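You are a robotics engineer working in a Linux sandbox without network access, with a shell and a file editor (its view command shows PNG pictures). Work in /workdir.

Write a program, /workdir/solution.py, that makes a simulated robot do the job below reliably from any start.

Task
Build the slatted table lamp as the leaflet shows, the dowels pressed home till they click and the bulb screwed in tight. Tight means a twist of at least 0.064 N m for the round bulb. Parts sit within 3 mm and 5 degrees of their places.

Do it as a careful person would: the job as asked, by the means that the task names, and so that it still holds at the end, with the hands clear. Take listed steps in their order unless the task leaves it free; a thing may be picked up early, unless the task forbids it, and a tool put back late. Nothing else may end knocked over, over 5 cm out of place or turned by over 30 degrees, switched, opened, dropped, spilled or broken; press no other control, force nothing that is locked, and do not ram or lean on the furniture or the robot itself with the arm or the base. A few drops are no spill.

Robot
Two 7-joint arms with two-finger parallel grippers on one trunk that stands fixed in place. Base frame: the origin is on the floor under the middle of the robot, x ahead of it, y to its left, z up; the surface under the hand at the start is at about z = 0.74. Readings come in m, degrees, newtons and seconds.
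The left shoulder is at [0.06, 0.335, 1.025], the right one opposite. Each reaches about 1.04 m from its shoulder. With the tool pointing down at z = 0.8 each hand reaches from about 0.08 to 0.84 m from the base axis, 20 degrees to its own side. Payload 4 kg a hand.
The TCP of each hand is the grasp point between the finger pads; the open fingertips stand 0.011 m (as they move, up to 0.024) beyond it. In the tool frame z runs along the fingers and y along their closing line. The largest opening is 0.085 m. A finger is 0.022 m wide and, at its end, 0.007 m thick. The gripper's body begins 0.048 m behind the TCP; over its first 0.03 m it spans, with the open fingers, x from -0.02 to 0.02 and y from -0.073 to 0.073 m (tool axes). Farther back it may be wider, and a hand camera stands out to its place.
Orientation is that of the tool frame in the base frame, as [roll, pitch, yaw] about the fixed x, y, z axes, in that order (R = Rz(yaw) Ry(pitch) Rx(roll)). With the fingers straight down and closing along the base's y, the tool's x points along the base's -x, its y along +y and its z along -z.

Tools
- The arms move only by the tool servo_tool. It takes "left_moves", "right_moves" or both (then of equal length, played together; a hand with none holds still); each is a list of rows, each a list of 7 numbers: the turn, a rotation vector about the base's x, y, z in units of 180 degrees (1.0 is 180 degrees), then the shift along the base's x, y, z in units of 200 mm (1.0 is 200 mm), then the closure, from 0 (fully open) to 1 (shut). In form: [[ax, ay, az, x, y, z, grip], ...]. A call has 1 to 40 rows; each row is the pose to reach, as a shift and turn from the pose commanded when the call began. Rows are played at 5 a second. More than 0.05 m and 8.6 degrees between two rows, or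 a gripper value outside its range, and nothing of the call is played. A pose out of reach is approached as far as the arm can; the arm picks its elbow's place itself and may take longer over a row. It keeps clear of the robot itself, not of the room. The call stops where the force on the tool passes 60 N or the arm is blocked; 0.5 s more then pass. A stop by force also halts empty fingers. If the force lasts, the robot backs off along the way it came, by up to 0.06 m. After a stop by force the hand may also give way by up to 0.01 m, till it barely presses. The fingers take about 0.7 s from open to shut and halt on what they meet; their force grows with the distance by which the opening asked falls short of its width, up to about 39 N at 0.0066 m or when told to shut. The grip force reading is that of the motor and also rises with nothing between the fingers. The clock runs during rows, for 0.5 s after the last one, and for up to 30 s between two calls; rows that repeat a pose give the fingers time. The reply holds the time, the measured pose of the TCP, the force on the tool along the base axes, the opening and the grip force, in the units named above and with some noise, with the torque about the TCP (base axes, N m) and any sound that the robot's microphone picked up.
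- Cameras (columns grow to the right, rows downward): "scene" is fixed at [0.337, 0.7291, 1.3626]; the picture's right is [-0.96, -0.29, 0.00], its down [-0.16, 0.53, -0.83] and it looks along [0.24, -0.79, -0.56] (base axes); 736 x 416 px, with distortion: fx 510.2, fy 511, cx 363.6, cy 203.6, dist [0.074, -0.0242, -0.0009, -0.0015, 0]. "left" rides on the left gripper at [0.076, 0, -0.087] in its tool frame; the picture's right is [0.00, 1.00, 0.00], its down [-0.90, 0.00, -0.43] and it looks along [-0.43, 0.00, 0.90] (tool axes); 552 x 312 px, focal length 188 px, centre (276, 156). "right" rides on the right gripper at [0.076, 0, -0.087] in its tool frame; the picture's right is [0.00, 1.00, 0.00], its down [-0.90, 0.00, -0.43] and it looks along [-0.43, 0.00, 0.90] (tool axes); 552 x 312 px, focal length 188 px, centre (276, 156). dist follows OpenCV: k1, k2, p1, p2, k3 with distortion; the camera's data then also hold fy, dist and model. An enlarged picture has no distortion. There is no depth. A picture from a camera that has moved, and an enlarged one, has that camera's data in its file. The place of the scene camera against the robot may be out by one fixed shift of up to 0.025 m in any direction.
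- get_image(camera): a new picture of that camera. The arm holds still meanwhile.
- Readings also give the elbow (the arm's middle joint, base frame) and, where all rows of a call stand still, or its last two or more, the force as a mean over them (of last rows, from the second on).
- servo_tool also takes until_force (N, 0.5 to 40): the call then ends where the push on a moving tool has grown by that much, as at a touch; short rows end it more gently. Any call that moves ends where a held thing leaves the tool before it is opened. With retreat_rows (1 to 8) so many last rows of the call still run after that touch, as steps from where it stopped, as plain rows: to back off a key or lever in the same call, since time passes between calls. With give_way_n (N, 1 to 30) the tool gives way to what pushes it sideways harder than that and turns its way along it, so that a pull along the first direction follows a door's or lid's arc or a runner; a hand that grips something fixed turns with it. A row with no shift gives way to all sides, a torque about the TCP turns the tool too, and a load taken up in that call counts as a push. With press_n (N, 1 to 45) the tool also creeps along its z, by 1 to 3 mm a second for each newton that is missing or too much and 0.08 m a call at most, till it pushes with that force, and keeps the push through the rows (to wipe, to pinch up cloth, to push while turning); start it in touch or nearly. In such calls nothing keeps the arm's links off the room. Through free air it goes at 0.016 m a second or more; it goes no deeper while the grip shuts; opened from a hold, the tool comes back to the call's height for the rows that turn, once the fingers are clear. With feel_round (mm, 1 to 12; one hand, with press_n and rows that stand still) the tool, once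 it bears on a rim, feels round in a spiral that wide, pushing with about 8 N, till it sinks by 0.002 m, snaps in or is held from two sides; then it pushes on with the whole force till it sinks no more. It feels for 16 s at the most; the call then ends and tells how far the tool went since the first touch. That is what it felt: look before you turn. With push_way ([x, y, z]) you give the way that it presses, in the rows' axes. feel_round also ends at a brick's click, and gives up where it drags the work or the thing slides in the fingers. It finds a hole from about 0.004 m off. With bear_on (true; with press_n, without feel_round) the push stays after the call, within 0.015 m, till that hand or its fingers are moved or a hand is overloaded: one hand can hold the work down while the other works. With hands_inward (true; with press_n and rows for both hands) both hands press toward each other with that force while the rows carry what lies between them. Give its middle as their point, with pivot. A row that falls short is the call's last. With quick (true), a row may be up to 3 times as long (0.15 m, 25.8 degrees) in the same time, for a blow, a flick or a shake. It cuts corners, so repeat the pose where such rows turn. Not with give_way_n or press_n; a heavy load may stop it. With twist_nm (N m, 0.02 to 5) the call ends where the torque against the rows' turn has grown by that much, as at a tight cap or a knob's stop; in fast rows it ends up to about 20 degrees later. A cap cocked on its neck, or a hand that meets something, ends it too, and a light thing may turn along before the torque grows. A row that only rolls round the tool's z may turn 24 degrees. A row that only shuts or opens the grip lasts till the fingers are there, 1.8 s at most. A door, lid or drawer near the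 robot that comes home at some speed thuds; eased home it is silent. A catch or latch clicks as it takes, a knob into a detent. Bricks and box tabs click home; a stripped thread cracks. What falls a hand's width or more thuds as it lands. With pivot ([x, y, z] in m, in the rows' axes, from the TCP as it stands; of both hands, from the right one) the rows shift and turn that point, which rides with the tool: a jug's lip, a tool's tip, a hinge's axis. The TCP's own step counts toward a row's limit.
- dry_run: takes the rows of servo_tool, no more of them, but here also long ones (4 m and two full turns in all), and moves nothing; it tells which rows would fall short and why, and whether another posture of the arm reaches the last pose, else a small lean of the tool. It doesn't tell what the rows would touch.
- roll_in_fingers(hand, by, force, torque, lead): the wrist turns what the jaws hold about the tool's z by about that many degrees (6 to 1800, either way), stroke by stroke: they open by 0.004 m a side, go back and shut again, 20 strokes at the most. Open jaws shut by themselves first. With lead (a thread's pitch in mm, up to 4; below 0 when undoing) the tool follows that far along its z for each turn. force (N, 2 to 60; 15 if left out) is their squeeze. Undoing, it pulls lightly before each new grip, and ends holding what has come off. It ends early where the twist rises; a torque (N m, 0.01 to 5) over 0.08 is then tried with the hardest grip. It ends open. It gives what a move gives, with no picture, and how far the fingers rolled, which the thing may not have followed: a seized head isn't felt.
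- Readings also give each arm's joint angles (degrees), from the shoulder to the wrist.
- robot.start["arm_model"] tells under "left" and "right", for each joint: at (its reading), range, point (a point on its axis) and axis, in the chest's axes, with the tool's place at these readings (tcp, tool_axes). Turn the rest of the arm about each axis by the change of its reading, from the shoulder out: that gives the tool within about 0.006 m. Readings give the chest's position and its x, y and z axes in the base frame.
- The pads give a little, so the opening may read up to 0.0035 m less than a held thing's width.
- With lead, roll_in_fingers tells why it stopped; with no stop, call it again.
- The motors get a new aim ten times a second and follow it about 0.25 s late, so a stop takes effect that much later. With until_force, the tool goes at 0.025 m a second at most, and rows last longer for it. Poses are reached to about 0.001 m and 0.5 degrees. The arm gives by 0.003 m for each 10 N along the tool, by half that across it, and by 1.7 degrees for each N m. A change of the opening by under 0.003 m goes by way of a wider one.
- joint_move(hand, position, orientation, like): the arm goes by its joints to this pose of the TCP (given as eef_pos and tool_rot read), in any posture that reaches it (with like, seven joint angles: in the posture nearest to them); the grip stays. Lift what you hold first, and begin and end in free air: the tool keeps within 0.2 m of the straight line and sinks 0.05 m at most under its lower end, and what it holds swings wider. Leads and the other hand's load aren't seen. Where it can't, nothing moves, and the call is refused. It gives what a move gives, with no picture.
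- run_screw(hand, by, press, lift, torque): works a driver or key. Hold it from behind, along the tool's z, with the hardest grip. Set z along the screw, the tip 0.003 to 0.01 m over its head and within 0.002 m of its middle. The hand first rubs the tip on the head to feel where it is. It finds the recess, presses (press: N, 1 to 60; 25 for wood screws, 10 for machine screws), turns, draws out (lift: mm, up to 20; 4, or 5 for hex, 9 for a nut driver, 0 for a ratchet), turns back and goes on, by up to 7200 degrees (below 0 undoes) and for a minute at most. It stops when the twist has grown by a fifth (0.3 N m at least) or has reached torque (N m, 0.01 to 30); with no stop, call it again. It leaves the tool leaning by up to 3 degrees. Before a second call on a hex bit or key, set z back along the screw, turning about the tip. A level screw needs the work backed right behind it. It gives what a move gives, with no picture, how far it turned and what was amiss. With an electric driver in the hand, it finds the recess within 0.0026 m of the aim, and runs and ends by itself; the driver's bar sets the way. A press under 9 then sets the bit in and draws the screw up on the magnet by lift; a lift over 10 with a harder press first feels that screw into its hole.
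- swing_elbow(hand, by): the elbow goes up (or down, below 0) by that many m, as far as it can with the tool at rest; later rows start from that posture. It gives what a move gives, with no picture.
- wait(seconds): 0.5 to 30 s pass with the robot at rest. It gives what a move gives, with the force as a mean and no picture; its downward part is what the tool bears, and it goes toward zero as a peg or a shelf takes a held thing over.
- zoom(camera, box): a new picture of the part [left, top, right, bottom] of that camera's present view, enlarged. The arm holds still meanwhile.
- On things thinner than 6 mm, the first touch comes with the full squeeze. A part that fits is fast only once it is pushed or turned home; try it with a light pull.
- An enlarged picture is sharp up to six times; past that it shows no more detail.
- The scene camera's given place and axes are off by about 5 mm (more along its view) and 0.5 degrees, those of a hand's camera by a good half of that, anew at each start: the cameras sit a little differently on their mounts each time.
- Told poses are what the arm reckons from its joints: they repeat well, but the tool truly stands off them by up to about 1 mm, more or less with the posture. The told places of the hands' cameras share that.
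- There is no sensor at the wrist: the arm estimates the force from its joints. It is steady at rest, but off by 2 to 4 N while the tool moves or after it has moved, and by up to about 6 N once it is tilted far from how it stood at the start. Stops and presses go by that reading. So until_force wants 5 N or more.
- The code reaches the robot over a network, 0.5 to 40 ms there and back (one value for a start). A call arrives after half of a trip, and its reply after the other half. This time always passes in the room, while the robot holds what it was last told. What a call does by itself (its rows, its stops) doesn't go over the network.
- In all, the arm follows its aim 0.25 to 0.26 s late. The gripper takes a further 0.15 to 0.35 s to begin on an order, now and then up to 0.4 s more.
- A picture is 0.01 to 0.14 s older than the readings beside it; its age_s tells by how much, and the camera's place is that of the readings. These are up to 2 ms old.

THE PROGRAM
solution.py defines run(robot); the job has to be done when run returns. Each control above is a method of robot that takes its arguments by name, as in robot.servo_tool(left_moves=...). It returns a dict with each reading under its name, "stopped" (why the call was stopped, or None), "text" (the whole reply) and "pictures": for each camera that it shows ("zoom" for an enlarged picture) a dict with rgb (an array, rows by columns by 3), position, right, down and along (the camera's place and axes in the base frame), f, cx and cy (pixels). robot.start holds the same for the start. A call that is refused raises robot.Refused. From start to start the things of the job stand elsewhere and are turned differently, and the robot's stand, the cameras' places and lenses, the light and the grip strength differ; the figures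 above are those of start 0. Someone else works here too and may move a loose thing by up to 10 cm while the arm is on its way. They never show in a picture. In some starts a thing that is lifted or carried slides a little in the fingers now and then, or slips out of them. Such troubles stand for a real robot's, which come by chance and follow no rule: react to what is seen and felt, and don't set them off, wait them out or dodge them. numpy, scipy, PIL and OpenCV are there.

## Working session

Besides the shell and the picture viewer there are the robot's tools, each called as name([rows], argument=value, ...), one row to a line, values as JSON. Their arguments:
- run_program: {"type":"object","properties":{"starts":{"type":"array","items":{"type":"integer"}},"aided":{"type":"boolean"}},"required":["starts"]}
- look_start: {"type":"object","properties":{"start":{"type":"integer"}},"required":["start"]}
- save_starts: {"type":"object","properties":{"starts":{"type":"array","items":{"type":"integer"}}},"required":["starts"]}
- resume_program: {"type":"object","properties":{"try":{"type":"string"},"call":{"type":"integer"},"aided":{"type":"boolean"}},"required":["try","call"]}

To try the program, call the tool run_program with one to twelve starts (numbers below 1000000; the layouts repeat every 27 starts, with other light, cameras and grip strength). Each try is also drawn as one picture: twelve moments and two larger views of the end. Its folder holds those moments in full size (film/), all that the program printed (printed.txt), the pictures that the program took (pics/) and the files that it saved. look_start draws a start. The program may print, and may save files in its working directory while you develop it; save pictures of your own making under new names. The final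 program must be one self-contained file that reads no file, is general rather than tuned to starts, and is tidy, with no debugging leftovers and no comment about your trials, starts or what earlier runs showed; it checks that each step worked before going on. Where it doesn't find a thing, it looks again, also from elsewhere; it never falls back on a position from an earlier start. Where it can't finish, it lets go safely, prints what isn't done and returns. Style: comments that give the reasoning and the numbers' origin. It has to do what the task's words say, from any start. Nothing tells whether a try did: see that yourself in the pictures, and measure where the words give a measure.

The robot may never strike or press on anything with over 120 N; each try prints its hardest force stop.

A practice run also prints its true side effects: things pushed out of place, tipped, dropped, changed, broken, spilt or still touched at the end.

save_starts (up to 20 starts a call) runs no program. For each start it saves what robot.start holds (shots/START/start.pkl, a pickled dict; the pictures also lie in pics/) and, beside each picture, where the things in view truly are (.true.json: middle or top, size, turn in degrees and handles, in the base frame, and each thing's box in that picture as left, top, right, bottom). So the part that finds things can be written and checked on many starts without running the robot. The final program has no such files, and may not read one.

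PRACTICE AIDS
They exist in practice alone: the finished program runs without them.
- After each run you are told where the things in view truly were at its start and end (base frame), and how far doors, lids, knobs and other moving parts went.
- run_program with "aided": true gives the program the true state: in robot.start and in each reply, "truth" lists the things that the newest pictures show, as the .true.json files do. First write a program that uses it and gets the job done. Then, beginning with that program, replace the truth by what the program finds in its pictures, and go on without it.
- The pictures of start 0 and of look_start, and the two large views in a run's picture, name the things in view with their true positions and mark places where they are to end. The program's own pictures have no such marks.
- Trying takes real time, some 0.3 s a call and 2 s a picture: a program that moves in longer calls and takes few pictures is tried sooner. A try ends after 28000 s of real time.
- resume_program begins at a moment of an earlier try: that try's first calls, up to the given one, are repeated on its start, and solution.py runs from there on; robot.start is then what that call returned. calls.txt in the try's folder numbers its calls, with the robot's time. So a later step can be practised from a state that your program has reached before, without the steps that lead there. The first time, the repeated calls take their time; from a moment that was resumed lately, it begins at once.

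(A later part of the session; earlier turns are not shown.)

run_program(starts=[27,28,29,30,31,32,33,34,35,36,37,38], aided=true)

```text
start 27: the program ran to its end; ended at 38 s after 27 calls; force stops 0; side effects: none; picture: runs/007_start27/film.png
truly, at the start (base frame, m): lamp base middle [0.7, -0.104, 0.768], turned 177.0 degrees; tube shade middle [0.639, 0.061, 0.792], turned 121.0 degrees; long slat middle [0.372, 0.142, 0.751], turned -164.0 degrees; long slat middle [0.561, 0.246, 0.751], turned -60.0 degrees; short slat middle [0.348, -0.256, 0.751], turned 94.0 degrees; short slat middle [0.549, -0.208, 0.751], turned -91.0 degrees; long slat middle [0.405, -0.028, 0.751], turned -40.0 degrees; long slat middle [0.683, 0.197, 0.751], turned 103.0 degrees; short slat middle [0.473, -0.238, 0.751], turned 114.0 degrees; short slat middle [0.42, -0.38, 0.751], turned 166.0 degrees; lamp frame middle [0.721, -0.312, 0.749], turned 91.0 degrees; beech dowel middle [0.77, 0.33, 0.811], turned 180.0 degrees; beech dowel middle [0.77, 0.29, 0.811], turned 180.0 degrees; beech dowel middle [0.77, 0.25, 0.811], turned 180.0 degrees; beech dowel middle [0.77, 0.21, 0.811], turned 180.0 degrees; round bulb middle [0.731, 0.05, 0.776], turned -82.0 degrees
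truly, at the end (base frame, m): lamp base middle [0.7, -0.104, 0.768], turned 177.0 degrees; tube shade middle [0.639, 0.061, 0.792], turned 121.0 degrees; long slat middle [0.372, 0.142, 0.751], turned -164.0 degrees; long slat middle [0.561, 0.246, 0.751], turned -60.0 degrees; short slat middle [0.348, -0.256, 0.751], turned 94.0 degrees; short slat middle [0.549, -0.208, 0.751], turned -91.0 degrees; long slat middle [0.405, -0.028, 0.751], turned -40.0 degrees; long slat middle [0.683, 0.197, 0.751], turned 103.0 degrees; short slat middle [0.473, -0.238, 0.751], turned 114.0 degrees; short slat middle [0.42, -0.38, 0.751], turned 166.0 degrees; lamp frame middle [0.721, -0.312, 0.749], turned 91.0 degrees; beech dowel middle [0.77, 0.33, 0.811], turned 180.0 degrees; beech dowel middle [0.77, 0.29, 0.811], turned 180.0 degrees; beech dowel middle [0.77, 0.25, 0.811], turned 180.0 degrees; beech dowel middle [0.77, 0.21, 0.811], turned 180.0 degrees; round bulb middle [0.731, 0.05, 0.776], turned -82.0 degrees
right 4.5 [ 0.     -0.0001 -0.0001] [-46.8, 14.8, -18.1, 89.4, 4.9, 76.7, 118.1] None 102
left 12.9 [ 0.0003 -0.0005  0.0004] [0.2, 8.7, -5.3, 101.4, 1.0, 69.7, -5.8] None 26
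left 15.7 [-0.0002  0.0006 -0.0006] [0.0, 28.0, -3.6, 79.4, 1.9, 56.8, -3.7] None 23
left 18.6 [-0.0003 -0.0002  0.0003] [23.6, 23.7, -4.4, 92.0, 3.9, 36.6, -29.8] None 48
left 21.1 [ 0.0002 -0.0001  0.0001] [38.8, 25.7, -6.1, 77.7, 2.8, 76.8, -45.0] None 63
left 25.4 [ 0.0001  0.0004 -0.0004] [-7.4, 7.6, 14.3, 97.7, -2.1, 74.8, 22.2] None 1
right 29.9 [-0.0001  0.0002  0.    ] [-25.8, 11.3, -8.9, 98.4, 2.1, 70.3, 16.3] None -2
right 32.6 [ 0.0001 -0.0002  0.0002] [-17.5, 28.4, -10.9, 79.7, 6.7, 55.3, 5.9] None -10
right 35.5 [ 0.      0.0006 -0.0002] [8.1, 26.7, -11.4, 84.0, 8.2, 49.9, -21.8] None -36
right 38.0 [-0.0001 -0.0007  0.0003] [14.9, 14.7, -14.5, 94.3, 3.6, 71.3, -30.0] None -47

start 28: the program ran to its end; ended at 38 s after 27 calls; force stops 0; side effects: none; picture: runs/007_start28/film.png
truly, at the start (base frame, m): lamp base middle [0.573, -0.073, 0.768], turned -6.0 degrees; tube shade middle [0.766, -0.158, 0.792], turned -164.0 degrees; long slat middle [0.577, 0.037, 0.751], turned -3.0 degrees; long slat middle [0.585, 0.177, 0.751], turned -93.0 degrees; short slat middle [0.362, -0.222, 0.751], turned 93.0 degrees; short slat middle [0.515, -0.355, 0.751], turned -30.0 degrees; long slat middle [0.67, 0.179, 0.751], turned -90.0 degrees; long slat middle [0.332, 0.117, 0.751], turned -123.0 degrees; short slat middle [0.536, -0.534, 0.751], turned 28.0 degrees; short slat middle [0.498, -0.204, 0.751], turned -6.0 degrees; lamp frame middle [0.733, -0.451, 0.749], turned -97.0 degrees; beech dowel middle [0.77, 0.23, 0.811], turned 180.0 degrees; beech dowel middle [0.77, 0.19, 0.811], turned 180.0 degrees; beech dowel middle [0.77, 0.15, 0.811], turned 180.0 degrees; beech dowel middle [0.77, 0.11, 0.811], turned 180.0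 degrees; round bulb middle [0.741, 0.284, 0.776], turned 172.0 degrees
truly, at the end (base frame, m): lamp base middle [0.573, -0.073, 0.768], turned -6.0 degrees; tube shade middle [0.766, -0.158, 0.792], turned -164.0 degrees; long slat middle [0.577, 0.037, 0.751], turned -3.0 degrees; long slat middle [0.585, 0.177, 0.751], turned -93.0 degrees; short slat middle [0.362, -0.222, 0.751], turned 93.0 degrees; short slat middle [0.515, -0.355, 0.751], turned -30.0 degrees; long slat middle [0.67, 0.179, 0.751], turned -90.0 degrees; long slat middle [0.332, 0.117, 0.751], turned -123.0 degrees; short slat middle [0.536, -0.534, 0.751], turned 28.0 degrees; short slat middle [0.498, -0.204, 0.751], turned -6.0 degrees; lamp frame middle [0.733, -0.451, 0.749], turned -97.0 degrees; beech dowel middle [0.77, 0.23, 0.811], turned 180.0 degrees; beech dowel middle [0.77, 0.19, 0.811], turned 180.0 degrees; beech dowel middle [0.77, 0.15, 0.811], turned 180.0 degrees; beech dowel middle [0.77, 0.11, 0.811], turned 180.0 degrees; round bulb middle [0.741, 0.284, 0.776], turned 172.0 degrees
right 4.5 [-0.0002 -0.0003 -0.0001] [-52.0, 15.4, -24.7, 89.3, 6.4, 76.7, 116.9] None 102
left 13.1 [-0.0005  0.0005  0.0002] [-18.7, 10.5, -27.7, 100.7, 5.3, 70.2, -10.3] None 26
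left 15.8 [ 0.0006 -0.      0.0001] [-12.8, 30.4, -24.9, 78.4, 15.5, 58.5, -13.7] None 23
left 18.7 [-0.0002 -0.0004 -0.0003] [10.8, 25.5, -23.7, 91.8, 19.9, 37.5, -43.0] None 48
left 21.2 [ 0.      0.0002 -0.0001] [25.9, 28.3, -27.6, 76.9, 13.1, 78.2, -53.6] None 63
left 25.6 [0.0003 0.     0.0001] [-26.4, 8.0, -7.7, 97.2, 1.0, 74.7, 18.5] None 1
right 30.1 [-0.0002  0.0004  0.0001] [-30.0, 11.9, -13.9, 97.9, 3.2, 70.8, 15.3] None -2
right 32.8 [0.0006 0.0002 0.0002] [-20.0, 29.0, -15.0, 79.2, 9.2, 55.9, 3.6] None -10
right 35.7 [-0.0003 -0.0001 -0.0005] [5.2, 27.0, -15.4, 84.0, 10.0, 50.2, -22.8] None -36
right 38.2 [0.0005 0.0004 0.0004] [11.4, 15.3, -19.9, 94.0, 5.7, 71.5, -32.5] None -47

start 29: the program ran to its end; ended at 38 s after 27 calls; force stops 0; side effects: none; picture: runs/007_start29/film.png
truly, at the start (base frame, m): lamp base middle [0.45, 0.009, 0.768], turned 79.0 degrees; tube shade middle [0.556, 0.2, 0.792], turned 75.0 degrees; long slat middle [0.405, 0.378, 0.751], turned 98.0 degrees; long slat middle [0.532, 0.37, 0.751], turned -105.0 degrees; short slat middle [0.555, -0.161, 0.751], turned -5.0 degrees; short slat middle [0.626, -0.008, 0.751], turned 2.0 degrees; long slat middle [0.618, 0.298, 0.751], turned -91.0 degrees; long slat middle [0.687, 0.362, 0.751], turned -83.0 degrees; short slat middle [0.397, -0.186, 0.751], turned 67.0 degrees; short slat middle [0.726, -0.363, 0.751], turned -80.0 degrees; lamp frame middle [0.742, -0.159, 0.749], turned -97.0 degrees; beech dowel middle [0.77, 0.43, 0.811], turned 180.0 degrees; beech dowel middle [0.77, 0.39, 0.811], turned 180.0 degrees; beech dowel middle [0.77, 0.35, 0.811], turned 180.0 degrees; beech dowel middle [0.77, 0.31, 0.811], turned 180.0 degrees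; round bulb middle [0.68, 0.062, 0.776], turned 29.0 degrees
truly, at the end (base frame, m): lamp base middle [0.45, 0.009, 0.768], turned 79.0 degrees; tube shade middle [0.556, 0.2, 0.792], turned 75.0 degrees; long slat middle [0.405, 0.378, 0.751], turned 98.0 degrees; long slat middle [0.532, 0.37, 0.751], turned -105.0 degrees; short slat middle [0.555, -0.161, 0.751], turned -5.0 degrees; short slat middle [0.626, -0.008, 0.751], turned 2.0 degrees; long slat middle [0.618, 0.298, 0.751], turned -91.0 degrees; long slat middle [0.687, 0.362, 0.751], turned -83.0 degrees; short slat middle [0.397, -0.186, 0.751], turned 67.0 degrees; short slat middle [0.726, -0.363, 0.751], turned -80.0 degrees; lamp frame middle [0.742, -0.159, 0.749], turned -97.0 degrees; beech dowel middle [0.77, 0.43, 0.811], turned 180.0 degrees; beech dowel middle [0.77, 0.39, 0.811], turned 180.0 degrees; beech dowel middle [0.77, 0.35, 0.811], turned 180.0 degrees; beech dowel middle [0.77, 0.31, 0.811], turned 180.0 degrees; round bulb middle [0.68, 0.062, 0.776], turned 29.0 degrees
right 4.5 [ 0.     -0.0002  0.0003] [-26.5, 13.6, 8.6, 90.1, -2.3, 76.5, 125.3] None 102
left 13.0 [-0.0005  0.0001  0.0004] [-21.6, 11.0, -31.4, 100.5, 6.1, 70.4, -11.4] None 26
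left 15.7 [ 0.0004  0.0001 -0.0006] [-15.3, 30.8, -29.4, 79.2, 19.0, 58.0, -16.4] None 23
left 18.7 [-0.0003 -0.0003  0.0001] [7.9, 26.2, -27.8, 91.5, 22.5, 38.4, -44.8] None 48
left 21.2 [ 0.      0.0003 -0.0001] [23.7, 28.8, -31.6, 77.0, 15.3, 78.3, -55.2] None 63
left 25.6 [ 0.0002  0.0001 -0.0002] [-30.4, 8.6, -12.7, 96.7, 2.1, 75.2, 17.4] None 1
right 30.1 [-0.0002  0.0003 -0.0006] [-6.2, 11.2, 15.2, 98.7, -3.1, 70.8, 22.4] None -2
right 32.8 [ 0.0002 -0.0001  0.0001] [-1.8, 28.0, 14.3, 80.3, -9.5, 55.7, 17.8] None -10
right 35.8 [ 0.0002  0.0003 -0.    ] [22.5, 25.9, 11.2, 84.8, -7.3, 49.8, -9.5] None -36
right 38.3 [-0.0006 -0.0001  0.0002] [35.3, 13.9, 11.1, 94.9, -2.7, 71.5, -23.8] None -47

start 30: the program ran to its end; ended at 38 s after 27 calls; force stops 0; side effects: none; picture: runs/007_start30/film.png
truly, at the start (base frame, m): lamp base middle [0.6, 0.05, 0.768], turned -90.0 degrees; tube shade middle [0.398, 0.027, 0.792], turned 18.0 degrees; long slat middle [0.395, 0.167, 0.751], turned 79.0 degrees; long slat middle [0.491, 0.363, 0.751], turned 22.0 degrees; short slat middle [0.744, 0.093, 0.751], turned -160.0 degrees; short slat middle [0.48, -0.142, 0.751], turned 167.0 degrees; long slat middle [0.608, 0.261, 0.751], turned -86.0 degrees; long slat middle [0.708, 0.335, 0.751], turned 92.0 degrees; short slat middle [0.526, -0.246, 0.751], turned -7.0 degrees; short slat middle [0.647, -0.381, 0.751], turned -91.0 degrees; lamp frame middle [0.7, -0.135, 0.749], turned 1.0 degrees; beech dowel middle [0.77, 0.43, 0.811], turned 180.0 degrees; beech dowel middle [0.77, 0.39, 0.811], turned 180.0 degrees; beech dowel middle [0.77, 0.35, 0.811], turned 180.0 degrees; beech dowel middle [0.77, 0.31, 0.811], turned 180.0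 degrees; round bulb middle [0.478, 0.047, 0.776], turned -121.0 degrees
truly, at the end (base frame, m): lamp base middle [0.6, 0.05, 0.768], turned -90.0 degrees; tube shade middle [0.398, 0.027, 0.792], turned 18.0 degrees; long slat middle [0.395, 0.167, 0.751], turned 79.0 degrees; long slat middle [0.491, 0.363, 0.751], turned 22.0 degrees; short slat middle [0.744, 0.093, 0.751], turned -160.0 degrees; short slat middle [0.48, -0.142, 0.751], turned 167.0 degrees; long slat middle [0.608, 0.261, 0.751], turned -86.0 degrees; long slat middle [0.708, 0.335, 0.751], turned 92.0 degrees; short slat middle [0.526, -0.246, 0.751], turned -7.0 degrees; short slat middle [0.647, -0.381, 0.751], turned -91.0 degrees; lamp frame middle [0.7, -0.135, 0.749], turned 1.0 degrees; beech dowel middle [0.77, 0.43, 0.811], turned 180.0 degrees; beech dowel middle [0.77, 0.39, 0.811], turned 180.0 degrees; beech dowel middle [0.77, 0.35, 0.811], turned 180.0 degrees; beech dowel middle [0.77, 0.31, 0.811], turned 180.0 degrees; round bulb middle [0.478, 0.047, 0.776], turned -121.0 degrees
right 4.5 [ 0.      0.0003 -0.0002] [-24.5, 13.5, 10.9, 90.3, -2.4, 76.4, 125.8] None 102
left 12.9 [0.0002 0.0003 0.0004] [12.5, 8.5, 9.3, 101.7, -1.6, 69.8, -2.8] None 26
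left 15.7 [ 0.0002 -0.     -0.0011] [8.1, 27.9, 9.1, 79.7, -5.6, 57.1, 1.7] None 23
left 18.6 [-0.0002 -0.0008  0.0008] [31.5, 23.4, 6.6, 92.3, -4.1, 36.4, -23.3] None 48
left 21.2 [-0.0007  0.0005 -0.0001] [47.1, 25.1, 7.2, 78.5, -3.1, 76.4, -39.9] None 63
left 25.5 [ 0.0005 -0.0004 -0.0002] [2.9, 7.8, 26.3, 98.1, -3.8, 74.9, 24.1] None 1
right 30.0 [-0.0003  0.0001 -0.0002] [-4.4, 10.8, 17.3, 99.3, -3.3, 70.2, 22.4] None -2
right 32.8 [ 0.0006 -0.0002  0.0002] [-0.2, 28.1, 16.8, 80.2, -10.9, 56.0, 18.5] None -10
right 35.7 [-0.0002 -0.0001  0.0005] [25.4, 26.2, 15.6, 84.5, -10.0, 50.6, -7.5] None -36
right 38.2 [-0.0003 -0.0003 -0.0002] [37.1, 13.7, 13.5, 95.3, -3.4, 71.1, -22.8] None -47

start 31: the program ran to its end; ended at 38 s after 27 calls; force stops 0; side effects: none; picture: runs/007_start31/film.png
truly, at the start (base frame, m): lamp base middle [0.621, -0.061, 0.768], turned -79.0 degrees; tube shade middle [0.431, -0.074, 0.792], turned -152.0 degrees; long slat middle [0.654, 0.103, 0.751], turned -2.0 degrees; long slat middle [0.412, 0.092, 0.751], turned 66.0 degrees; short slat middle [0.791, 0.021, 0.751], turned -96.0 degrees; short slat middle [0.768, -0.156, 0.751], turned 54.0 degrees; long slat middle [0.633, 0.22, 0.751], turned 98.0 degrees; long slat middle [0.695, 0.301, 0.751], turned -87.0 degrees; short slat middle [0.334, -0.221, 0.751], turned -118.0 degrees; short slat middle [0.552, -0.32, 0.751], turned 80.0 degrees; lamp frame middle [0.818, -0.387, 0.749], turned 162.0 degrees; beech dowel middle [0.77, 0.33, 0.811], turned 180.0 degrees; beech dowel middle [0.77, 0.29, 0.811], turned 180.0 degrees; beech dowel middle [0.77, 0.25, 0.811], turned 180.0 degrees; beech dowel middle [0.77, 0.21, 0.811], turned 180.0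 degrees; round bulb middle [0.512, 0.28, 0.776], turned 44.0 degrees
truly, at the end (base frame, m): lamp base middle [0.621, -0.061, 0.768], turned -79.0 degrees; tube shade middle [0.431, -0.074, 0.792], turned -152.0 degrees; long slat middle [0.654, 0.103, 0.751], turned -2.0 degrees; long slat middle [0.412, 0.092, 0.751], turned 66.0 degrees; short slat middle [0.791, 0.021, 0.751], turned -96.0 degrees; short slat middle [0.768, -0.156, 0.751], turned 54.0 degrees; long slat middle [0.633, 0.22, 0.751], turned 98.0 degrees; long slat middle [0.695, 0.301, 0.751], turned -87.0 degrees; short slat middle [0.334, -0.221, 0.751], turned -118.0 degrees; short slat middle [0.552, -0.32, 0.751], turned 80.0 degrees; lamp frame middle [0.818, -0.387, 0.749], turned 162.0 degrees; beech dowel middle [0.77, 0.33, 0.811], turned 180.0 degrees; beech dowel middle [0.77, 0.29, 0.811], turned 180.0 degrees; beech dowel middle [0.77, 0.25, 0.811], turned 180.0 degrees; beech dowel middle [0.77, 0.21, 0.811], turned 180.0 degrees; round bulb middle [0.512, 0.28, 0.776], turned 44.0 degrees
right 4.5 [ 0.0001  0.0004 -0.0006] [-48.0, 15.0, -19.7, 89.4, 5.3, 76.7, 117.8] None 102
left 12.9 [-0.0002  0.0001  0.0003] [-5.4, 9.0, -11.4, 101.3, 1.6, 69.7, -6.4] None 26
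left 15.7 [ 0.0002  0.0003 -0.0002] [-3.0, 28.4, -8.8, 79.2, 5.8, 57.0, -6.6] None 23
left 18.6 [-0.      0.0001 -0.0007] [20.8, 23.9, -8.7, 92.2, 7.8, 36.3, -33.4] None 48
left 21.1 [-0.0001 -0.0001  0.0009] [34.0, 26.2, -13.4, 77.5, 5.8, 76.9, -47.0] None 63
left 25.5 [-0.0001  0.0001 -0.0006] [-13.4, 7.8, 7.4, 97.5, -1.2, 74.9, 21.0] None 1
right 30.0 [-0.0005 -0.0003  0.0005] [-26.9, 11.5, -10.0, 98.1, 2.3, 70.7, 16.5] None -2
right 32.7 [ 0.0007 -0.0001  0.0001] [-17.5, 28.5, -11.1, 79.6, 7.1, 55.4, 4.8] None -10
right 35.6 [-0.0004  0.0005 -0.0004] [7.5, 26.7, -12.1, 84.1, 8.1, 49.9, -21.4] None -36
right 38.2 [ 0.     -0.0004  0.0003] [14.9, 14.7, -14.8, 94.4, 3.9, 71.1, -30.6] None -47

start 32: the program ran to its end; ended at 39 s after 27 calls; force stops 0; side effects: none; picture: runs/007_start32/film.png
truly, at the start (base frame, m): lamp base middle [0.648, -0.108, 0.768], turned 48.0 degrees; tube shade middle [0.43, 0.046, 0.792], turned -66.0 degrees; long slat middle [0.692, 0.106, 0.751], turned -55.0 degrees; long slat middle [0.531, 0.271, 0.751], turned -97.0 degrees; short slat middle [0.444, -0.135, 0.751], turned -110.0 degrees; short slat middle [0.504, -0.274, 0.751], turned 91.0 degrees; long slat middle [0.333, 0.165, 0.751], turned -109.0 degrees; long slat middle [0.831, 0.309, 0.751], turned 107.0 degrees; short slat middle [0.423, -0.462, 0.751], turned 101.0 degrees; short slat middle [0.601, -0.407, 0.751], turned 85.0 degrees; lamp frame middle [0.765, -0.45, 0.749], turned 175.0 degrees; beech dowel middle [0.77, 0.28, 0.811], turned -180.0 degrees; beech dowel middle [0.77, 0.24, 0.811], turned -180.0 degrees; beech dowel middle [0.77, 0.2, 0.811], turned -180.0 degrees; beech dowel middle [0.77, 0.16, 0.811], turned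 -180.0 degrees; round bulb middle [0.604, 0.247, 0.776], turned 14.0 degrees
truly, at the end (base frame, m): lamp base middle [0.648, -0.108, 0.768], turned 48.0 degrees; tube shade middle [0.43, 0.046, 0.792], turned -66.0 degrees; long slat middle [0.692, 0.106, 0.751], turned -55.0 degrees; long slat middle [0.531, 0.271, 0.751], turned -97.0 degrees; short slat middle [0.444, -0.135, 0.751], turned -110.0 degrees; short slat middle [0.504, -0.274, 0.751], turned 91.0 degrees; long slat middle [0.333, 0.165, 0.751], turned -109.0 degrees; long slat middle [0.831, 0.309, 0.751], turned 107.0 degrees; short slat middle [0.423, -0.462, 0.751], turned 101.0 degrees; short slat middle [0.601, -0.407, 0.751], turned 85.0 degrees; lamp frame middle [0.765, -0.45, 0.749], turned 175.0 degrees; beech dowel middle [0.77, 0.28, 0.811], turned -180.0 degrees; beech dowel middle [0.77, 0.24, 0.811], turned -180.0 degrees; beech dowel middle [0.77, 0.2, 0.811], turned -180.0 degrees; beech dowel middle [0.77, 0.16, 0.811], turned -180.0 degrees; round bulb middle [0.604, 0.247, 0.776], turned 14.0 degrees
right 4.5 [ 0.0002 -0.0001 -0.0006] [-41.8, 14.4, -11.3, 89.5, 2.8, 76.5, 120.1] None 102
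left 13.0 [ 0.0003 -0.0003 -0.0004] [-7.4, 9.3, -14.3, 101.2, 2.6, 69.7, -7.3] None 26
left 15.8 [-0.0003  0.0004  0.0002] [-6.0, 28.6, -13.2, 79.3, 7.8, 57.1, -8.3] None 23
left 18.8 [ 0.0003 -0.0002 -0.0002] [18.5, 24.3, -12.3, 91.7, 10.8, 37.1, -35.4] None 48
left 21.4 [-0.0006 -0.      0.0005] [33.5, 26.1, -14.6, 77.8, 6.5, 76.7, -48.3] None 63
left 25.9 [-0.0001  0.0008 -0.0001] [-14.5, 7.8, 6.1, 97.4, -0.9, 75.0, 20.7] None 1
right 30.4 [ 0.0001 -0.0003  0.0006] [-20.9, 11.1, -3.0, 98.3, 1.0, 70.5, 17.9] None -2
right 33.2 [-0.0003  0.0008  0.    ] [-12.9, 28.1, -3.5, 79.6, 1.6, 55.5, 9.4] None -10
right 36.2 [ 0.0003 -0.0004 -0.0006] [10.5, 26.3, -7.1, 84.3, 4.6, 49.5, -18.8] None -36
right 38.9 [-0.0002 -0.0004  0.0006] [18.9, 14.3, -9.8, 94.4, 2.6, 71.3, -29.4] None -47

start 33: the program ran to its end; ended at 39 s after 27 calls; force stops 0; side effects: none; picture: runs/007_start33/film.png
truly, at the start (base frame, m): lamp base middle [0.6, -0.1, 0.768], turned -90.0 degrees; tube shade middle [0.734, -0.09, 0.792], turned 124.0 degrees; long slat middle [0.476, 0.195, 0.751], turned -60.0 degrees; long slat middle [0.695, 0.099, 0.751], turned 88.0 degrees; short slat middle [0.401, -0.181, 0.751], turned 154.0 degrees; short slat middle [0.695, -0.345, 0.751], turned -7.0 degrees; long slat middle [0.422, -0.044, 0.751], turned -74.0 degrees; long slat middle [0.66, 0.281, 0.751], turned -103.0 degrees; short slat middle [0.415, -0.307, 0.751], turned -108.0 degrees; short slat middle [0.605, -0.526, 0.751], turned 152.0 degrees; lamp frame middle [0.873, -0.419, 0.749], turned -52.0 degrees; beech dowel middle [0.77, 0.28, 0.811], turned 180.0 degrees; beech dowel middle [0.77, 0.24, 0.811], turned 180.0 degrees; beech dowel middle [0.77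, 0.2, 0.811], turned 180.0 degrees; beech dowel middle [0.77, 0.16, 0.811], turned 180.0 degrees; round bulb middle [0.594, 0.079, 0.776], turned -141.0 degrees
truly, at the end (base frame, m): lamp base middle [0.6, -0.1, 0.768], turned -90.0 degrees; long slat middle [0.476, 0.195, 0.751], turned -60.0 degrees; long slat middle [0.695, 0.099, 0.751], turned 88.0 degrees; short slat middle [0.401, -0.181, 0.751], turned 154.0 degrees; short slat middle [0.695, -0.345, 0.751], turned -7.0 degrees; long slat middle [0.422, -0.044, 0.751], turned -74.0 degrees; long slat middle [0.66, 0.281, 0.751], turned -103.0 degrees; short slat middle [0.415, -0.307, 0.751], turned -108.0 degrees; short slat middle [0.605, -0.526, 0.751], turned 152.0 degrees; lamp frame middle [0.873, -0.419, 0.749], turned -52.0 degrees; beech dowel middle [0.77, 0.28, 0.811], turned 180.0 degrees; beech dowel middle [0.77, 0.24, 0.811], turned 180.0 degrees; beech dowel middle [0.77, 0.2, 0.811], turned 180.0 degrees; beech dowel middle [0.77, 0.16, 0.811], turned 180.0 degrees; round bulb middle [0.594, 0.079, 0.776], turned -141.0 degrees; regulator bonnet middle [0.63, 0.485, 0.777], turned 180.0 degrees
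right 4.6 [0.0001 0.0001 0.    ] [-71.8, 22.3, -55.9, 88.4, 18.6, 79.5, 104.5] None 102
left 13.0 [-0.0002  0.0001  0.    ] [-5.3, 9.2, -11.4, 101.1, 1.7, 70.0, -6.2] None 26
left 15.8 [0.0004 0.0002 0.0001] [-3.0, 28.4, -8.8, 79.0, 5.7, 57.2, -6.8] None 23
left 18.9 [-0.0005  0.     -0.0002] [20.5, 23.8, -8.9, 92.4, 7.6, 35.9, -33.3] None 48
left 21.5 [ 0.0001 -0.0004  0.0007] [34.4, 26.1, -13.1, 77.5, 5.9, 76.8, -47.1] None 63
left 25.9 [-0.0003  0.0002 -0.0003] [-12.9, 7.6, 7.7, 97.7, -0.8, 74.7, 20.6] None 1
right 30.4 [ 0.0002 -0.0007  0.0004] [-49.2, 14.7, -38.4, 97.4, 9.6, 71.2, 8.6] None -2
right 33.2 [-0.0001  0.001  -0.0009] [-30.5, 31.9, -33.8, 79.2, 22.8, 57.9, -6.3] None -10
right 36.3 [ 0.0001 -0.0004  0.0002] [-5.3, 29.9, -33.3, 83.3, 23.2, 52.7, -32.9] None -36
right 38.9 [-0.0003  0.0001  0.    ] [-3.1, 17.9, -39.2, 94.0, 11.5, 71.9, -38.2] None -47

start 34: the program ran to its end; ended at 38 s after 27 calls; force stops 0; side effects: none; picture: runs/007_start34/film.png
truly, at the start (base frame, m): lamp base middle [0.526, -0.106, 0.768], turned 26.0 degrees; tube shade middle [0.587, 0.06, 0.792], turned 87.0 degrees; long slat middle [0.455, 0.081, 0.751], turned 132.0 degrees; long slat middle [0.559, 0.237, 0.751], turned -85.0 degrees; short slat middle [0.646, -0.309, 0.751], turned -78.0 degrees; short slat middle [0.586, -0.461, 0.751], turned -96.0 degrees; long slat middle [0.665, 0.24, 0.751], turned -88.0 degrees; long slat middle [0.726, -0.043, 0.751], turned -105.0 degrees; short slat middle [0.744, -0.206, 0.751], turned 89.0 degrees; short slat middle [0.436, -0.475, 0.751], turned -153.0 degrees; lamp frame middle [0.765, -0.431, 0.749], turned -90.0 degrees; beech dowel middle [0.77, 0.28, 0.811], turned 180.0 degrees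; beech dowel middle [0.77, 0.24, 0.811], turned 180.0 degrees; beech dowel middle [0.77, 0.2, 0.811], turned 180.0 degrees; beech dowel middle [0.77, 0.16, 0.811], turned 180.0 degrees; round bulb middle [0.692, 0.091, 0.776], turned -68.0 degrees
truly, at the end (base frame, m): lamp base middle [0.526, -0.106, 0.768], turned 26.0 degrees; tube shade middle [0.587, 0.06, 0.792], turned 87.0 degrees; long slat middle [0.455, 0.081, 0.751], turned 132.0 degrees; long slat middle [0.559, 0.237, 0.751], turned -85.0 degrees; short slat middle [0.646, -0.309, 0.751], turned -78.0 degrees; short slat middle [0.586, -0.461, 0.751], turned -96.0 degrees; long slat middle [0.665, 0.24, 0.751], turned -88.0 degrees; long slat middle [0.726, -0.043, 0.751], turned -105.0 degrees; short slat middle [0.744, -0.206, 0.751], turned 89.0 degrees; short slat middle [0.436, -0.475, 0.751], turned -153.0 degrees; lamp frame middle [0.765, -0.431, 0.749], turned -90.0 degrees; beech dowel middle [0.77, 0.28, 0.811], turned 180.0 degrees; beech dowel middle [0.77, 0.24, 0.811], turned 180.0 degrees; beech dowel middle [0.77, 0.2, 0.811], turned 180.0 degrees; beech dowel middle [0.77, 0.16, 0.811], turned 180.0 degrees; round bulb middle [0.692, 0.091, 0.776], turned -68.0 degrees
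right 4.5 [ 0.0001  0.0004 -0.0005] [-40.6, 14.2, -10.0, 89.6, 2.7, 76.6, 120.5] None 102
left 13.0 [ 0.0001 -0.0002  0.0003] [-24.8, 11.2, -35.0, 100.6, 6.8, 70.1, -12.1] None 26
left 15.7 [-0.0002 -0.0001 -0.0003] [-15.4, 31.2, -30.3, 78.7, 20.1, 59.0, -17.4] None 23
left 18.7 [-0.0002  0.0003 -0.0005] [6.0, 26.7, -30.4, 91.6, 24.3, 38.5, -45.7] None 48
left 21.3 [0.0002 0.0002 0.0006] [22.5, 29.4, -34.0, 76.7, 16.6, 78.9, -56.3] None 63
left 25.6 [-0.0005  0.0001  0.    ] [-33.1, 8.4, -15.3, 97.1, 2.0, 74.8, 17.4] None 1
right 30.1 [ 0.     -0.      0.0004] [-20.2, 11.2, -1.8, 98.3, 0.4, 70.6, 18.1] None -2
right 32.9 [-0.     -0.0003 -0.0001] [-12.2, 27.9, -2.4, 79.9, 1.4, 55.3, 9.5] None -10
right 35.9 [0.0001 0.0003 0.0001] [12.7, 26.0, -4.1, 84.4, 3.0, 49.5, -17.7] None -36
right 38.5 [-0.0001 -0.0003  0.0001] [21.1, 14.4, -6.8, 94.2, 1.6, 71.6, -28.4] None -47

start 35: the program ran to its end; ended at 39 s after 27 calls; force stops 0; side effects: none; picture: runs/007_start35/film.png
truly, at the start (base frame, m): lamp base middle [0.623, -0.073, 0.768], turned 86.0 degrees; tube shade middle [0.419, 0.016, 0.792], turned -31.0 degrees; long slat middle [0.775, 0.358, 0.751], turned -178.0 degrees; long slat middle [0.62, 0.224, 0.751], turned -87.0 degrees; short slat middle [0.525, -0.239, 0.751], turned 161.0 degrees; short slat middle [0.434, -0.06, 0.751], turned 6.0 degrees; long slat middle [0.446, 0.11, 0.751], turned -172.0 degrees; long slat middle [0.709, 0.204, 0.751], turned -75.0 degrees; short slat middle [0.405, -0.35, 0.751], turned -175.0 degrees; short slat middle [0.552, -0.51, 0.751], turned 64.0 degrees; lamp frame middle [0.783, -0.451, 0.749], turned 10.0 degrees; beech dowel middle [0.77, 0.28, 0.811], turned 180.0 degrees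; beech dowel middle [0.77, 0.24, 0.811], turned 180.0 degrees; beech dowel middle [0.77, 0.2, 0.811], turned 180.0 degrees; beech dowel middle [0.77, 0.16, 0.811], turned 180.0 degrees; round bulb middle [0.768, -0.201, 0.776], turned -143.0 degrees
truly, at the end (base frame, m): lamp base middle [0.623, -0.073, 0.768], turned 86.0 degrees; tube shade middle [0.419, 0.016, 0.792], turned -31.0 degrees; long slat middle [0.775, 0.358, 0.751], turned -178.0 degrees; long slat middle [0.62, 0.224, 0.751], turned -87.0 degrees; short slat middle [0.525, -0.239, 0.751], turned 161.0 degrees; short slat middle [0.434, -0.06, 0.751], turned 6.0 degrees; long slat middle [0.446, 0.11, 0.751], turned -172.0 degrees; long slat middle [0.709, 0.204, 0.751], turned -75.0 degrees; short slat middle [0.405, -0.35, 0.751], turned -175.0 degrees; short slat middle [0.552, -0.51, 0.751], turned 64.0 degrees; lamp frame middle [0.783, -0.451, 0.749], turned 10.0 degrees; beech dowel middle [0.77, 0.28, 0.811], turned 180.0 degrees; beech dowel middle [0.77, 0.24, 0.811], turned 180.0 degrees; beech dowel middle [0.77, 0.2, 0.811], turned 180.0 degrees; beech dowel middle [0.77, 0.16, 0.811], turned 180.0 degrees; round bulb middle [0.768, -0.201, 0.776], turned -143.0 degrees
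right 4.5 [0.     0.0003 0.    ] [-67.3, 19.6, -47.4, 88.7, 14.4, 78.2, 108.6] None 102
left 13.0 [-0.0003 -0.0003  0.0001] [-4.8, 9.1, -11.0, 101.1, 1.8, 69.9, -6.7] None 26
left 15.8 [ 0.0003 -0.     -0.0001] [-2.9, 28.3, -8.6, 79.3, 5.3, 56.8, -6.3] None 23
left 18.8 [-0.      0.0003  0.    ] [21.0, 23.9, -8.4, 91.9, 7.7, 36.7, -33.0] None 48
left 21.3 [-0.0002 -0.      0.0003] [34.4, 26.0, -12.8, 77.7, 5.6, 76.7, -47.3] None 63
left 25.7 [ 0.0007 -0.0001 -0.0005] [-13.0, 7.8, 7.9, 97.5, -1.4, 74.9, 21.1] None 1
right 30.2 [0.0003 0.0002 0.0001] [-43.0, 13.7, -30.4, 97.3, 7.4, 71.3, 10.8] None -2
right 33.0 [-0.0001 -0.0003 -0.0003] [-27.8, 30.7, -28.1, 79.4, 18.2, 56.6, -2.7] None -10
right 36.0 [ 0.0003 -0.0003  0.0001] [-2.6, 29.1, -28.4, 83.2, 19.5, 52.0, -29.9] None -36
right 38.6 [-0.0006  0.0002  0.0001] [1.0, 17.0, -33.6, 93.8, 9.7, 71.9, -36.5] None -47

start 36: the program ran to its end; ended at 39 s after 27 calls; force stops 0; side effects: none; picture: runs/007_start36/film.png
truly, at the start (base frame, m): lamp base middle [0.64, -0.019, 0.768], turned -175.0 degrees; tube shade middle [0.421, 0.014, 0.792], turned -75.0 degrees; long slat middle [0.446, 0.204, 0.751], turned 76.0 degrees; long slat middle [0.549, 0.272, 0.751], turned -123.0 degrees; short slat middle [0.573, -0.188, 0.751], turned -8.0 degrees; short slat middle [0.34, -0.118, 0.751], turned -94.0 degrees; long slat middle [0.684, 0.303, 0.751], turned -113.0 degrees; long slat middle [0.771, -0.033, 0.751], turned -94.0 degrees; short slat middle [0.497, -0.507, 0.751], turned 82.0 degrees; short slat middle [0.507, -0.328, 0.751], turned -124.0 degrees; lamp frame middle [0.72, -0.238, 0.749], turned 93.0 degrees; beech dowel middle [0.77, 0.33, 0.811], turned -180.0 degrees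; beech dowel middle [0.77, 0.29, 0.811], turned -180.0 degrees; beech dowel middle [0.77, 0.25, 0.811], turned -180.0 degrees; beech dowel middle [0.77, 0.21, 0.811], turned -180.0 degrees; round bulb middle [0.612, 0.135, 0.776], turned -3.0 degrees
truly, at the end (base frame, m): lamp base middle [0.64, -0.019, 0.768], turned -175.0 degrees; tube shade middle [0.421, 0.014, 0.792], turned -75.0 degrees; long slat middle [0.446, 0.204, 0.751], turned 76.0 degrees; long slat middle [0.549, 0.272, 0.751], turned -123.0 degrees; short slat middle [0.573, -0.188, 0.751], turned -8.0 degrees; short slat middle [0.34, -0.118, 0.751], turned -94.0 degrees; long slat middle [0.684, 0.303, 0.751], turned -113.0 degrees; long slat middle [0.771, -0.033, 0.751], turned -94.0 degrees; short slat middle [0.497, -0.507, 0.751], turned 82.0 degrees; short slat middle [0.507, -0.328, 0.751], turned -124.0 degrees; lamp frame middle [0.72, -0.238, 0.749], turned 93.0 degrees; beech dowel middle [0.77, 0.33, 0.811], turned -180.0 degrees; beech dowel middle [0.77, 0.29, 0.811], turned -180.0 degrees; beech dowel middle [0.77, 0.25, 0.811], turned -180.0 degrees; beech dowel middle [0.77, 0.21, 0.811], turned -180.0 degrees; regulator bonnet middle [0.63, 0.535, 0.777], turned 180.0 degrees
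right 4.5 [-0.0004  0.0002 -0.0001] [-52.3, 15.3, -25.2, 89.5, 6.7, 76.5, 116.1] None 102
left 13.1 [ 0.0004  0.0001 -0.0003] [-19.3, 10.5, -28.3, 100.8, 5.3, 69.9, -10.1] None 26
left 15.9 [-0.0005 -0.0002  0.0004] [-12.8, 30.3, -25.3, 78.6, 16.2, 58.6, -14.5] None 23
left 18.9 [-0.0004  0.0007 -0.0004] [10.4, 25.6, -24.1, 91.7, 20.1, 37.8, -43.2] None 48
left 21.5 [ 0.0005 -0.0002  0.0003] [25.2, 28.1, -28.6, 77.3, 13.5, 77.6, -53.7] None 63
left 25.9 [-0.0001  0.     -0.0005] [-27.1, 8.1, -8.8, 97.2, 1.4, 74.7, 18.2] None 1
right 30.5 [ 0.0002 -0.0003 -0.0001] [-30.6, 11.9, -14.4, 97.9, 3.1, 70.6, 15.6] None -2
right 33.3 [ 0.0005 -0.0001  0.0002] [-20.2, 29.0, -15.2, 79.3, 9.2, 55.9, 4.0] None -10
right 36.3 [-0.0003  0.     -0.0001] [4.3, 27.1, -16.9, 84.1, 11.4, 50.0, -24.5] None -36
right 38.9 [-0.0001  0.0005  0.0003] [11.3, 15.4, -19.9, 93.9, 5.6, 71.7, -32.1] None -47

start 37: the program ran to its end; ended at 39 s after 27 calls; force stops 0; side effects: none; picture: runs/007_start37/film.png
truly, at the start (base frame, m): lamp base middle [0.712, 0.026, 0.768], turned 2.0 degrees; tube shade middle [0.47, 0.17, 0.792], turned -98.0 degrees; long slat middle [0.41, 0.32, 0.751], turned -79.0 degrees; long slat middle [0.558, 0.225, 0.751], turned -72.0 degrees; short slat middle [0.505, -0.144, 0.751], turned -82.0 degrees; short slat middle [0.419, 0.04, 0.751], turned -89.0 degrees; long slat middle [0.653, 0.231, 0.751], turned -94.0 degrees; long slat middle [0.72, 0.268, 0.751], turned 88.0 degrees; short slat middle [0.54, -0.395, 0.751], turned -158.0 degrees; short slat middle [0.62, -0.103, 0.751], turned -169.0 degrees; lamp frame middle [0.729, -0.324, 0.749], turned -109.0 degrees; beech dowel middle [0.77, 0.33, 0.811], turned 180.0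 degrees; beech dowel middle [0.77, 0.29, 0.811], turned 180.0 degrees; beech dowel middle [0.77, 0.25, 0.811], turned 180.0 degrees; beech dowel middle [0.77, 0.21, 0.811], turned 180.0 degrees; round bulb middle [0.686, -0.184, 0.776], turned 92.0 degrees
truly, at the end (base frame, m): lamp base middle [0.712, 0.026, 0.768], turned 2.0 degrees; tube shade middle [0.47, 0.17, 0.792], turned -98.0 degrees; long slat middle [0.41, 0.32, 0.751], turned -79.0 degrees; long slat middle [0.558, 0.225, 0.751], turned -72.0 degrees; short slat middle [0.505, -0.144, 0.751], turned -82.0 degrees; short slat middle [0.419, 0.04, 0.751], turned -89.0 degrees; long slat middle [0.653, 0.231, 0.751], turned -94.0 degrees; long slat middle [0.72, 0.268, 0.751], turned 88.0 degrees; short slat middle [0.54, -0.395, 0.751], turned -158.0 degrees; short slat middle [0.62, -0.103, 0.751], turned -169.0 degrees; lamp frame middle [0.729, -0.324, 0.749], turned -109.0 degrees; beech dowel middle [0.77, 0.33, 0.811], turned 180.0 degrees; beech dowel middle [0.77, 0.29, 0.811], turned 180.0 degrees; beech dowel middle [0.77, 0.25, 0.811], turned 180.0 degrees; beech dowel middle [0.77, 0.21, 0.811], turned 180.0 degrees; round bulb middle [0.686, -0.184, 0.776], turned 92.0 degrees
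right 4.6 [ 0.      0.0007 -0.0003] [-43.7, 14.3, -13.8, 89.7, 3.5, 76.3, 119.7] None 102
left 13.0 [-0.0003  0.0004  0.0003] [-20.9, 10.8, -30.2, 100.6, 5.6, 70.3, -10.8] None 26
left 15.9 [ 0.0004 -0.     -0.0004] [-14.5, 30.7, -28.3, 79.0, 18.7, 58.3, -16.1] None 23
left 18.9 [ 0.0001 -0.0002  0.0002] [8.3, 26.1, -27.1, 91.5, 21.6, 38.2, -44.1] None 48
left 21.6 [-0.0007  0.0006 -0.0001] [25.1, 28.1, -28.9, 77.4, 13.7, 77.7, -54.0] None 63
left 26.0 [-0.0002 -0.0009  0.    ] [-29.2, 8.0, -11.2, 97.3, 1.6, 74.6, 17.7] None 1
right 30.5 [ 0.0003 -0.0001 -0.0003] [-23.0, 11.4, -5.1, 98.2, 1.0, 70.5, 17.4] None -2
right 33.4 [-0.0006  0.0003  0.0001] [-14.0, 27.9, -5.3, 80.1, 3.0, 55.0, 8.7] None -10
right 36.4 [ 0.0005 -0.0002  0.0005] [10.7, 26.3, -6.7, 84.0, 4.1, 49.9, -18.8] None -36
right 39.0 [ 0.     -0.0004 -0.0005] [19.3, 14.4, -9.4, 94.5, 2.7, 71.2, -29.1] None -47

start 38: the program ran to its end; ended at 38 s after 27 calls; force stops 0; side effects: none; picture: runs/007_start38/film.png
truly, at the start (base frame, m): lamp base middle [0.513, -0.177, 0.768], turned 86.0 degrees; tube shade middle [0.71, -0.125, 0.792], turned -14.0 degrees; long slat middle [0.639, 0.076, 0.751], turned -83.0 degrees; long slat middle [0.45, -0.015, 0.751], turned -176.0 degrees; short slat middle [0.722, -0.215, 0.751], turned -161.0 degrees; short slat middle [0.538, -0.604, 0.751], turned -10.0 degrees; long slat middle [0.368, 0.13, 0.751], turned 142.0 degrees; long slat middle [0.717, 0.138, 0.751], turned -96.0 degrees; short slat middle [0.544, -0.51, 0.751], turned -22.0 degrees; short slat middle [0.367, -0.233, 0.751], turned -117.0 degrees; lamp frame middle [0.735, -0.44, 0.749], turned -92.0 degrees; beech dowel middle [0.77, 0.23, 0.811], turned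 180.0 degrees; beech dowel middle [0.77, 0.19, 0.811], turned 180.0 degrees; beech dowel middle [0.77, 0.15, 0.811], turned 180.0 degrees; beech dowel middle [0.77, 0.11, 0.811], turned 180.0 degrees; round bulb middle [0.628, -0.115, 0.776], turned -163.0 degrees
truly, at the end (base frame, m): lamp base middle [0.513, -0.177, 0.768], turned 86.0 degrees; tube shade middle [0.71, -0.125, 0.792], turned -14.0 degrees; long slat middle [0.639, 0.076, 0.751], turned -83.0 degrees; long slat middle [0.45, -0.015, 0.751], turned -176.0 degrees; short slat middle [0.722, -0.215, 0.751], turned -161.0 degrees; short slat middle [0.538, -0.604, 0.751], turned -10.0 degrees; long slat middle [0.368, 0.13, 0.751], turned 142.0 degrees; long slat middle [0.717, 0.138, 0.751], turned -96.0 degrees; short slat middle [0.544, -0.51, 0.751], turned -22.0 degrees; short slat middle [0.367, -0.233, 0.751], turned -117.0 degrees; lamp frame middle [0.735, -0.44, 0.749], turned -92.0 degrees; beech dowel middle [0.77, 0.23, 0.811], turned 180.0 degrees; beech dowel middle [0.77, 0.19, 0.811], turned 180.0 degrees; beech dowel middle [0.77, 0.15, 0.811], turned 180.0 degrees; beech dowel middle [0.77, 0.11, 0.811], turned 180.0 degrees; round bulb middle [0.628, -0.115, 0.776], turned -163.0 degrees
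right 4.5 [0.0004 0.0002 0.0003] [-76.3, 25.9, -65.3, 88.3, 23.5, 81.2, 99.4] None 102
left 12.9 [ 0.0005 -0.0003  0.0003] [5.8, 8.8, 1.5, 101.3, -0.3, 70.0, -4.2] None 26
left 15.7 [-0.0009  0.0002 -0.0003] [3.9, 27.5, 2.3, 80.2, -1.4, 56.2, -1.4] None 23
left 18.6 [ 0.0001  0.     -0.0005] [27.2, 23.6, 0.7, 92.0, 0.1, 36.6, -27.0] None 48
left 21.1 [-0.0003 -0.      0.0003] [41.9, 25.2, -1.1, 78.2, 0.5, 76.3, -42.8] None 63
left 25.5 [ 0.0005  0.0003 -0.0002] [-3.4, 7.8, 19.0, 97.7, -2.7, 75.1, 22.8] None 1
right 30.0 [-0.0006 -0.0005 -0.0003] [-53.3, 16.0, -44.2, 97.2, 11.6, 71.8, 6.9] None -2
right 32.7 [0.0003 0.0007 0.0004] [-32.5, 32.8, -37.7, 79.0, 25.7, 58.6, -8.2] None -10
right 35.6 [ 0.     -0.0006 -0.0011] [-8.1, 31.0, -37.9, 83.6, 26.7, 53.0, -35.6] None -36
right 38.1 [0.     0.0001 0.0009] [-5.6, 19.1, -43.4, 93.3, 13.5, 73.0, -40.1] None -47
```

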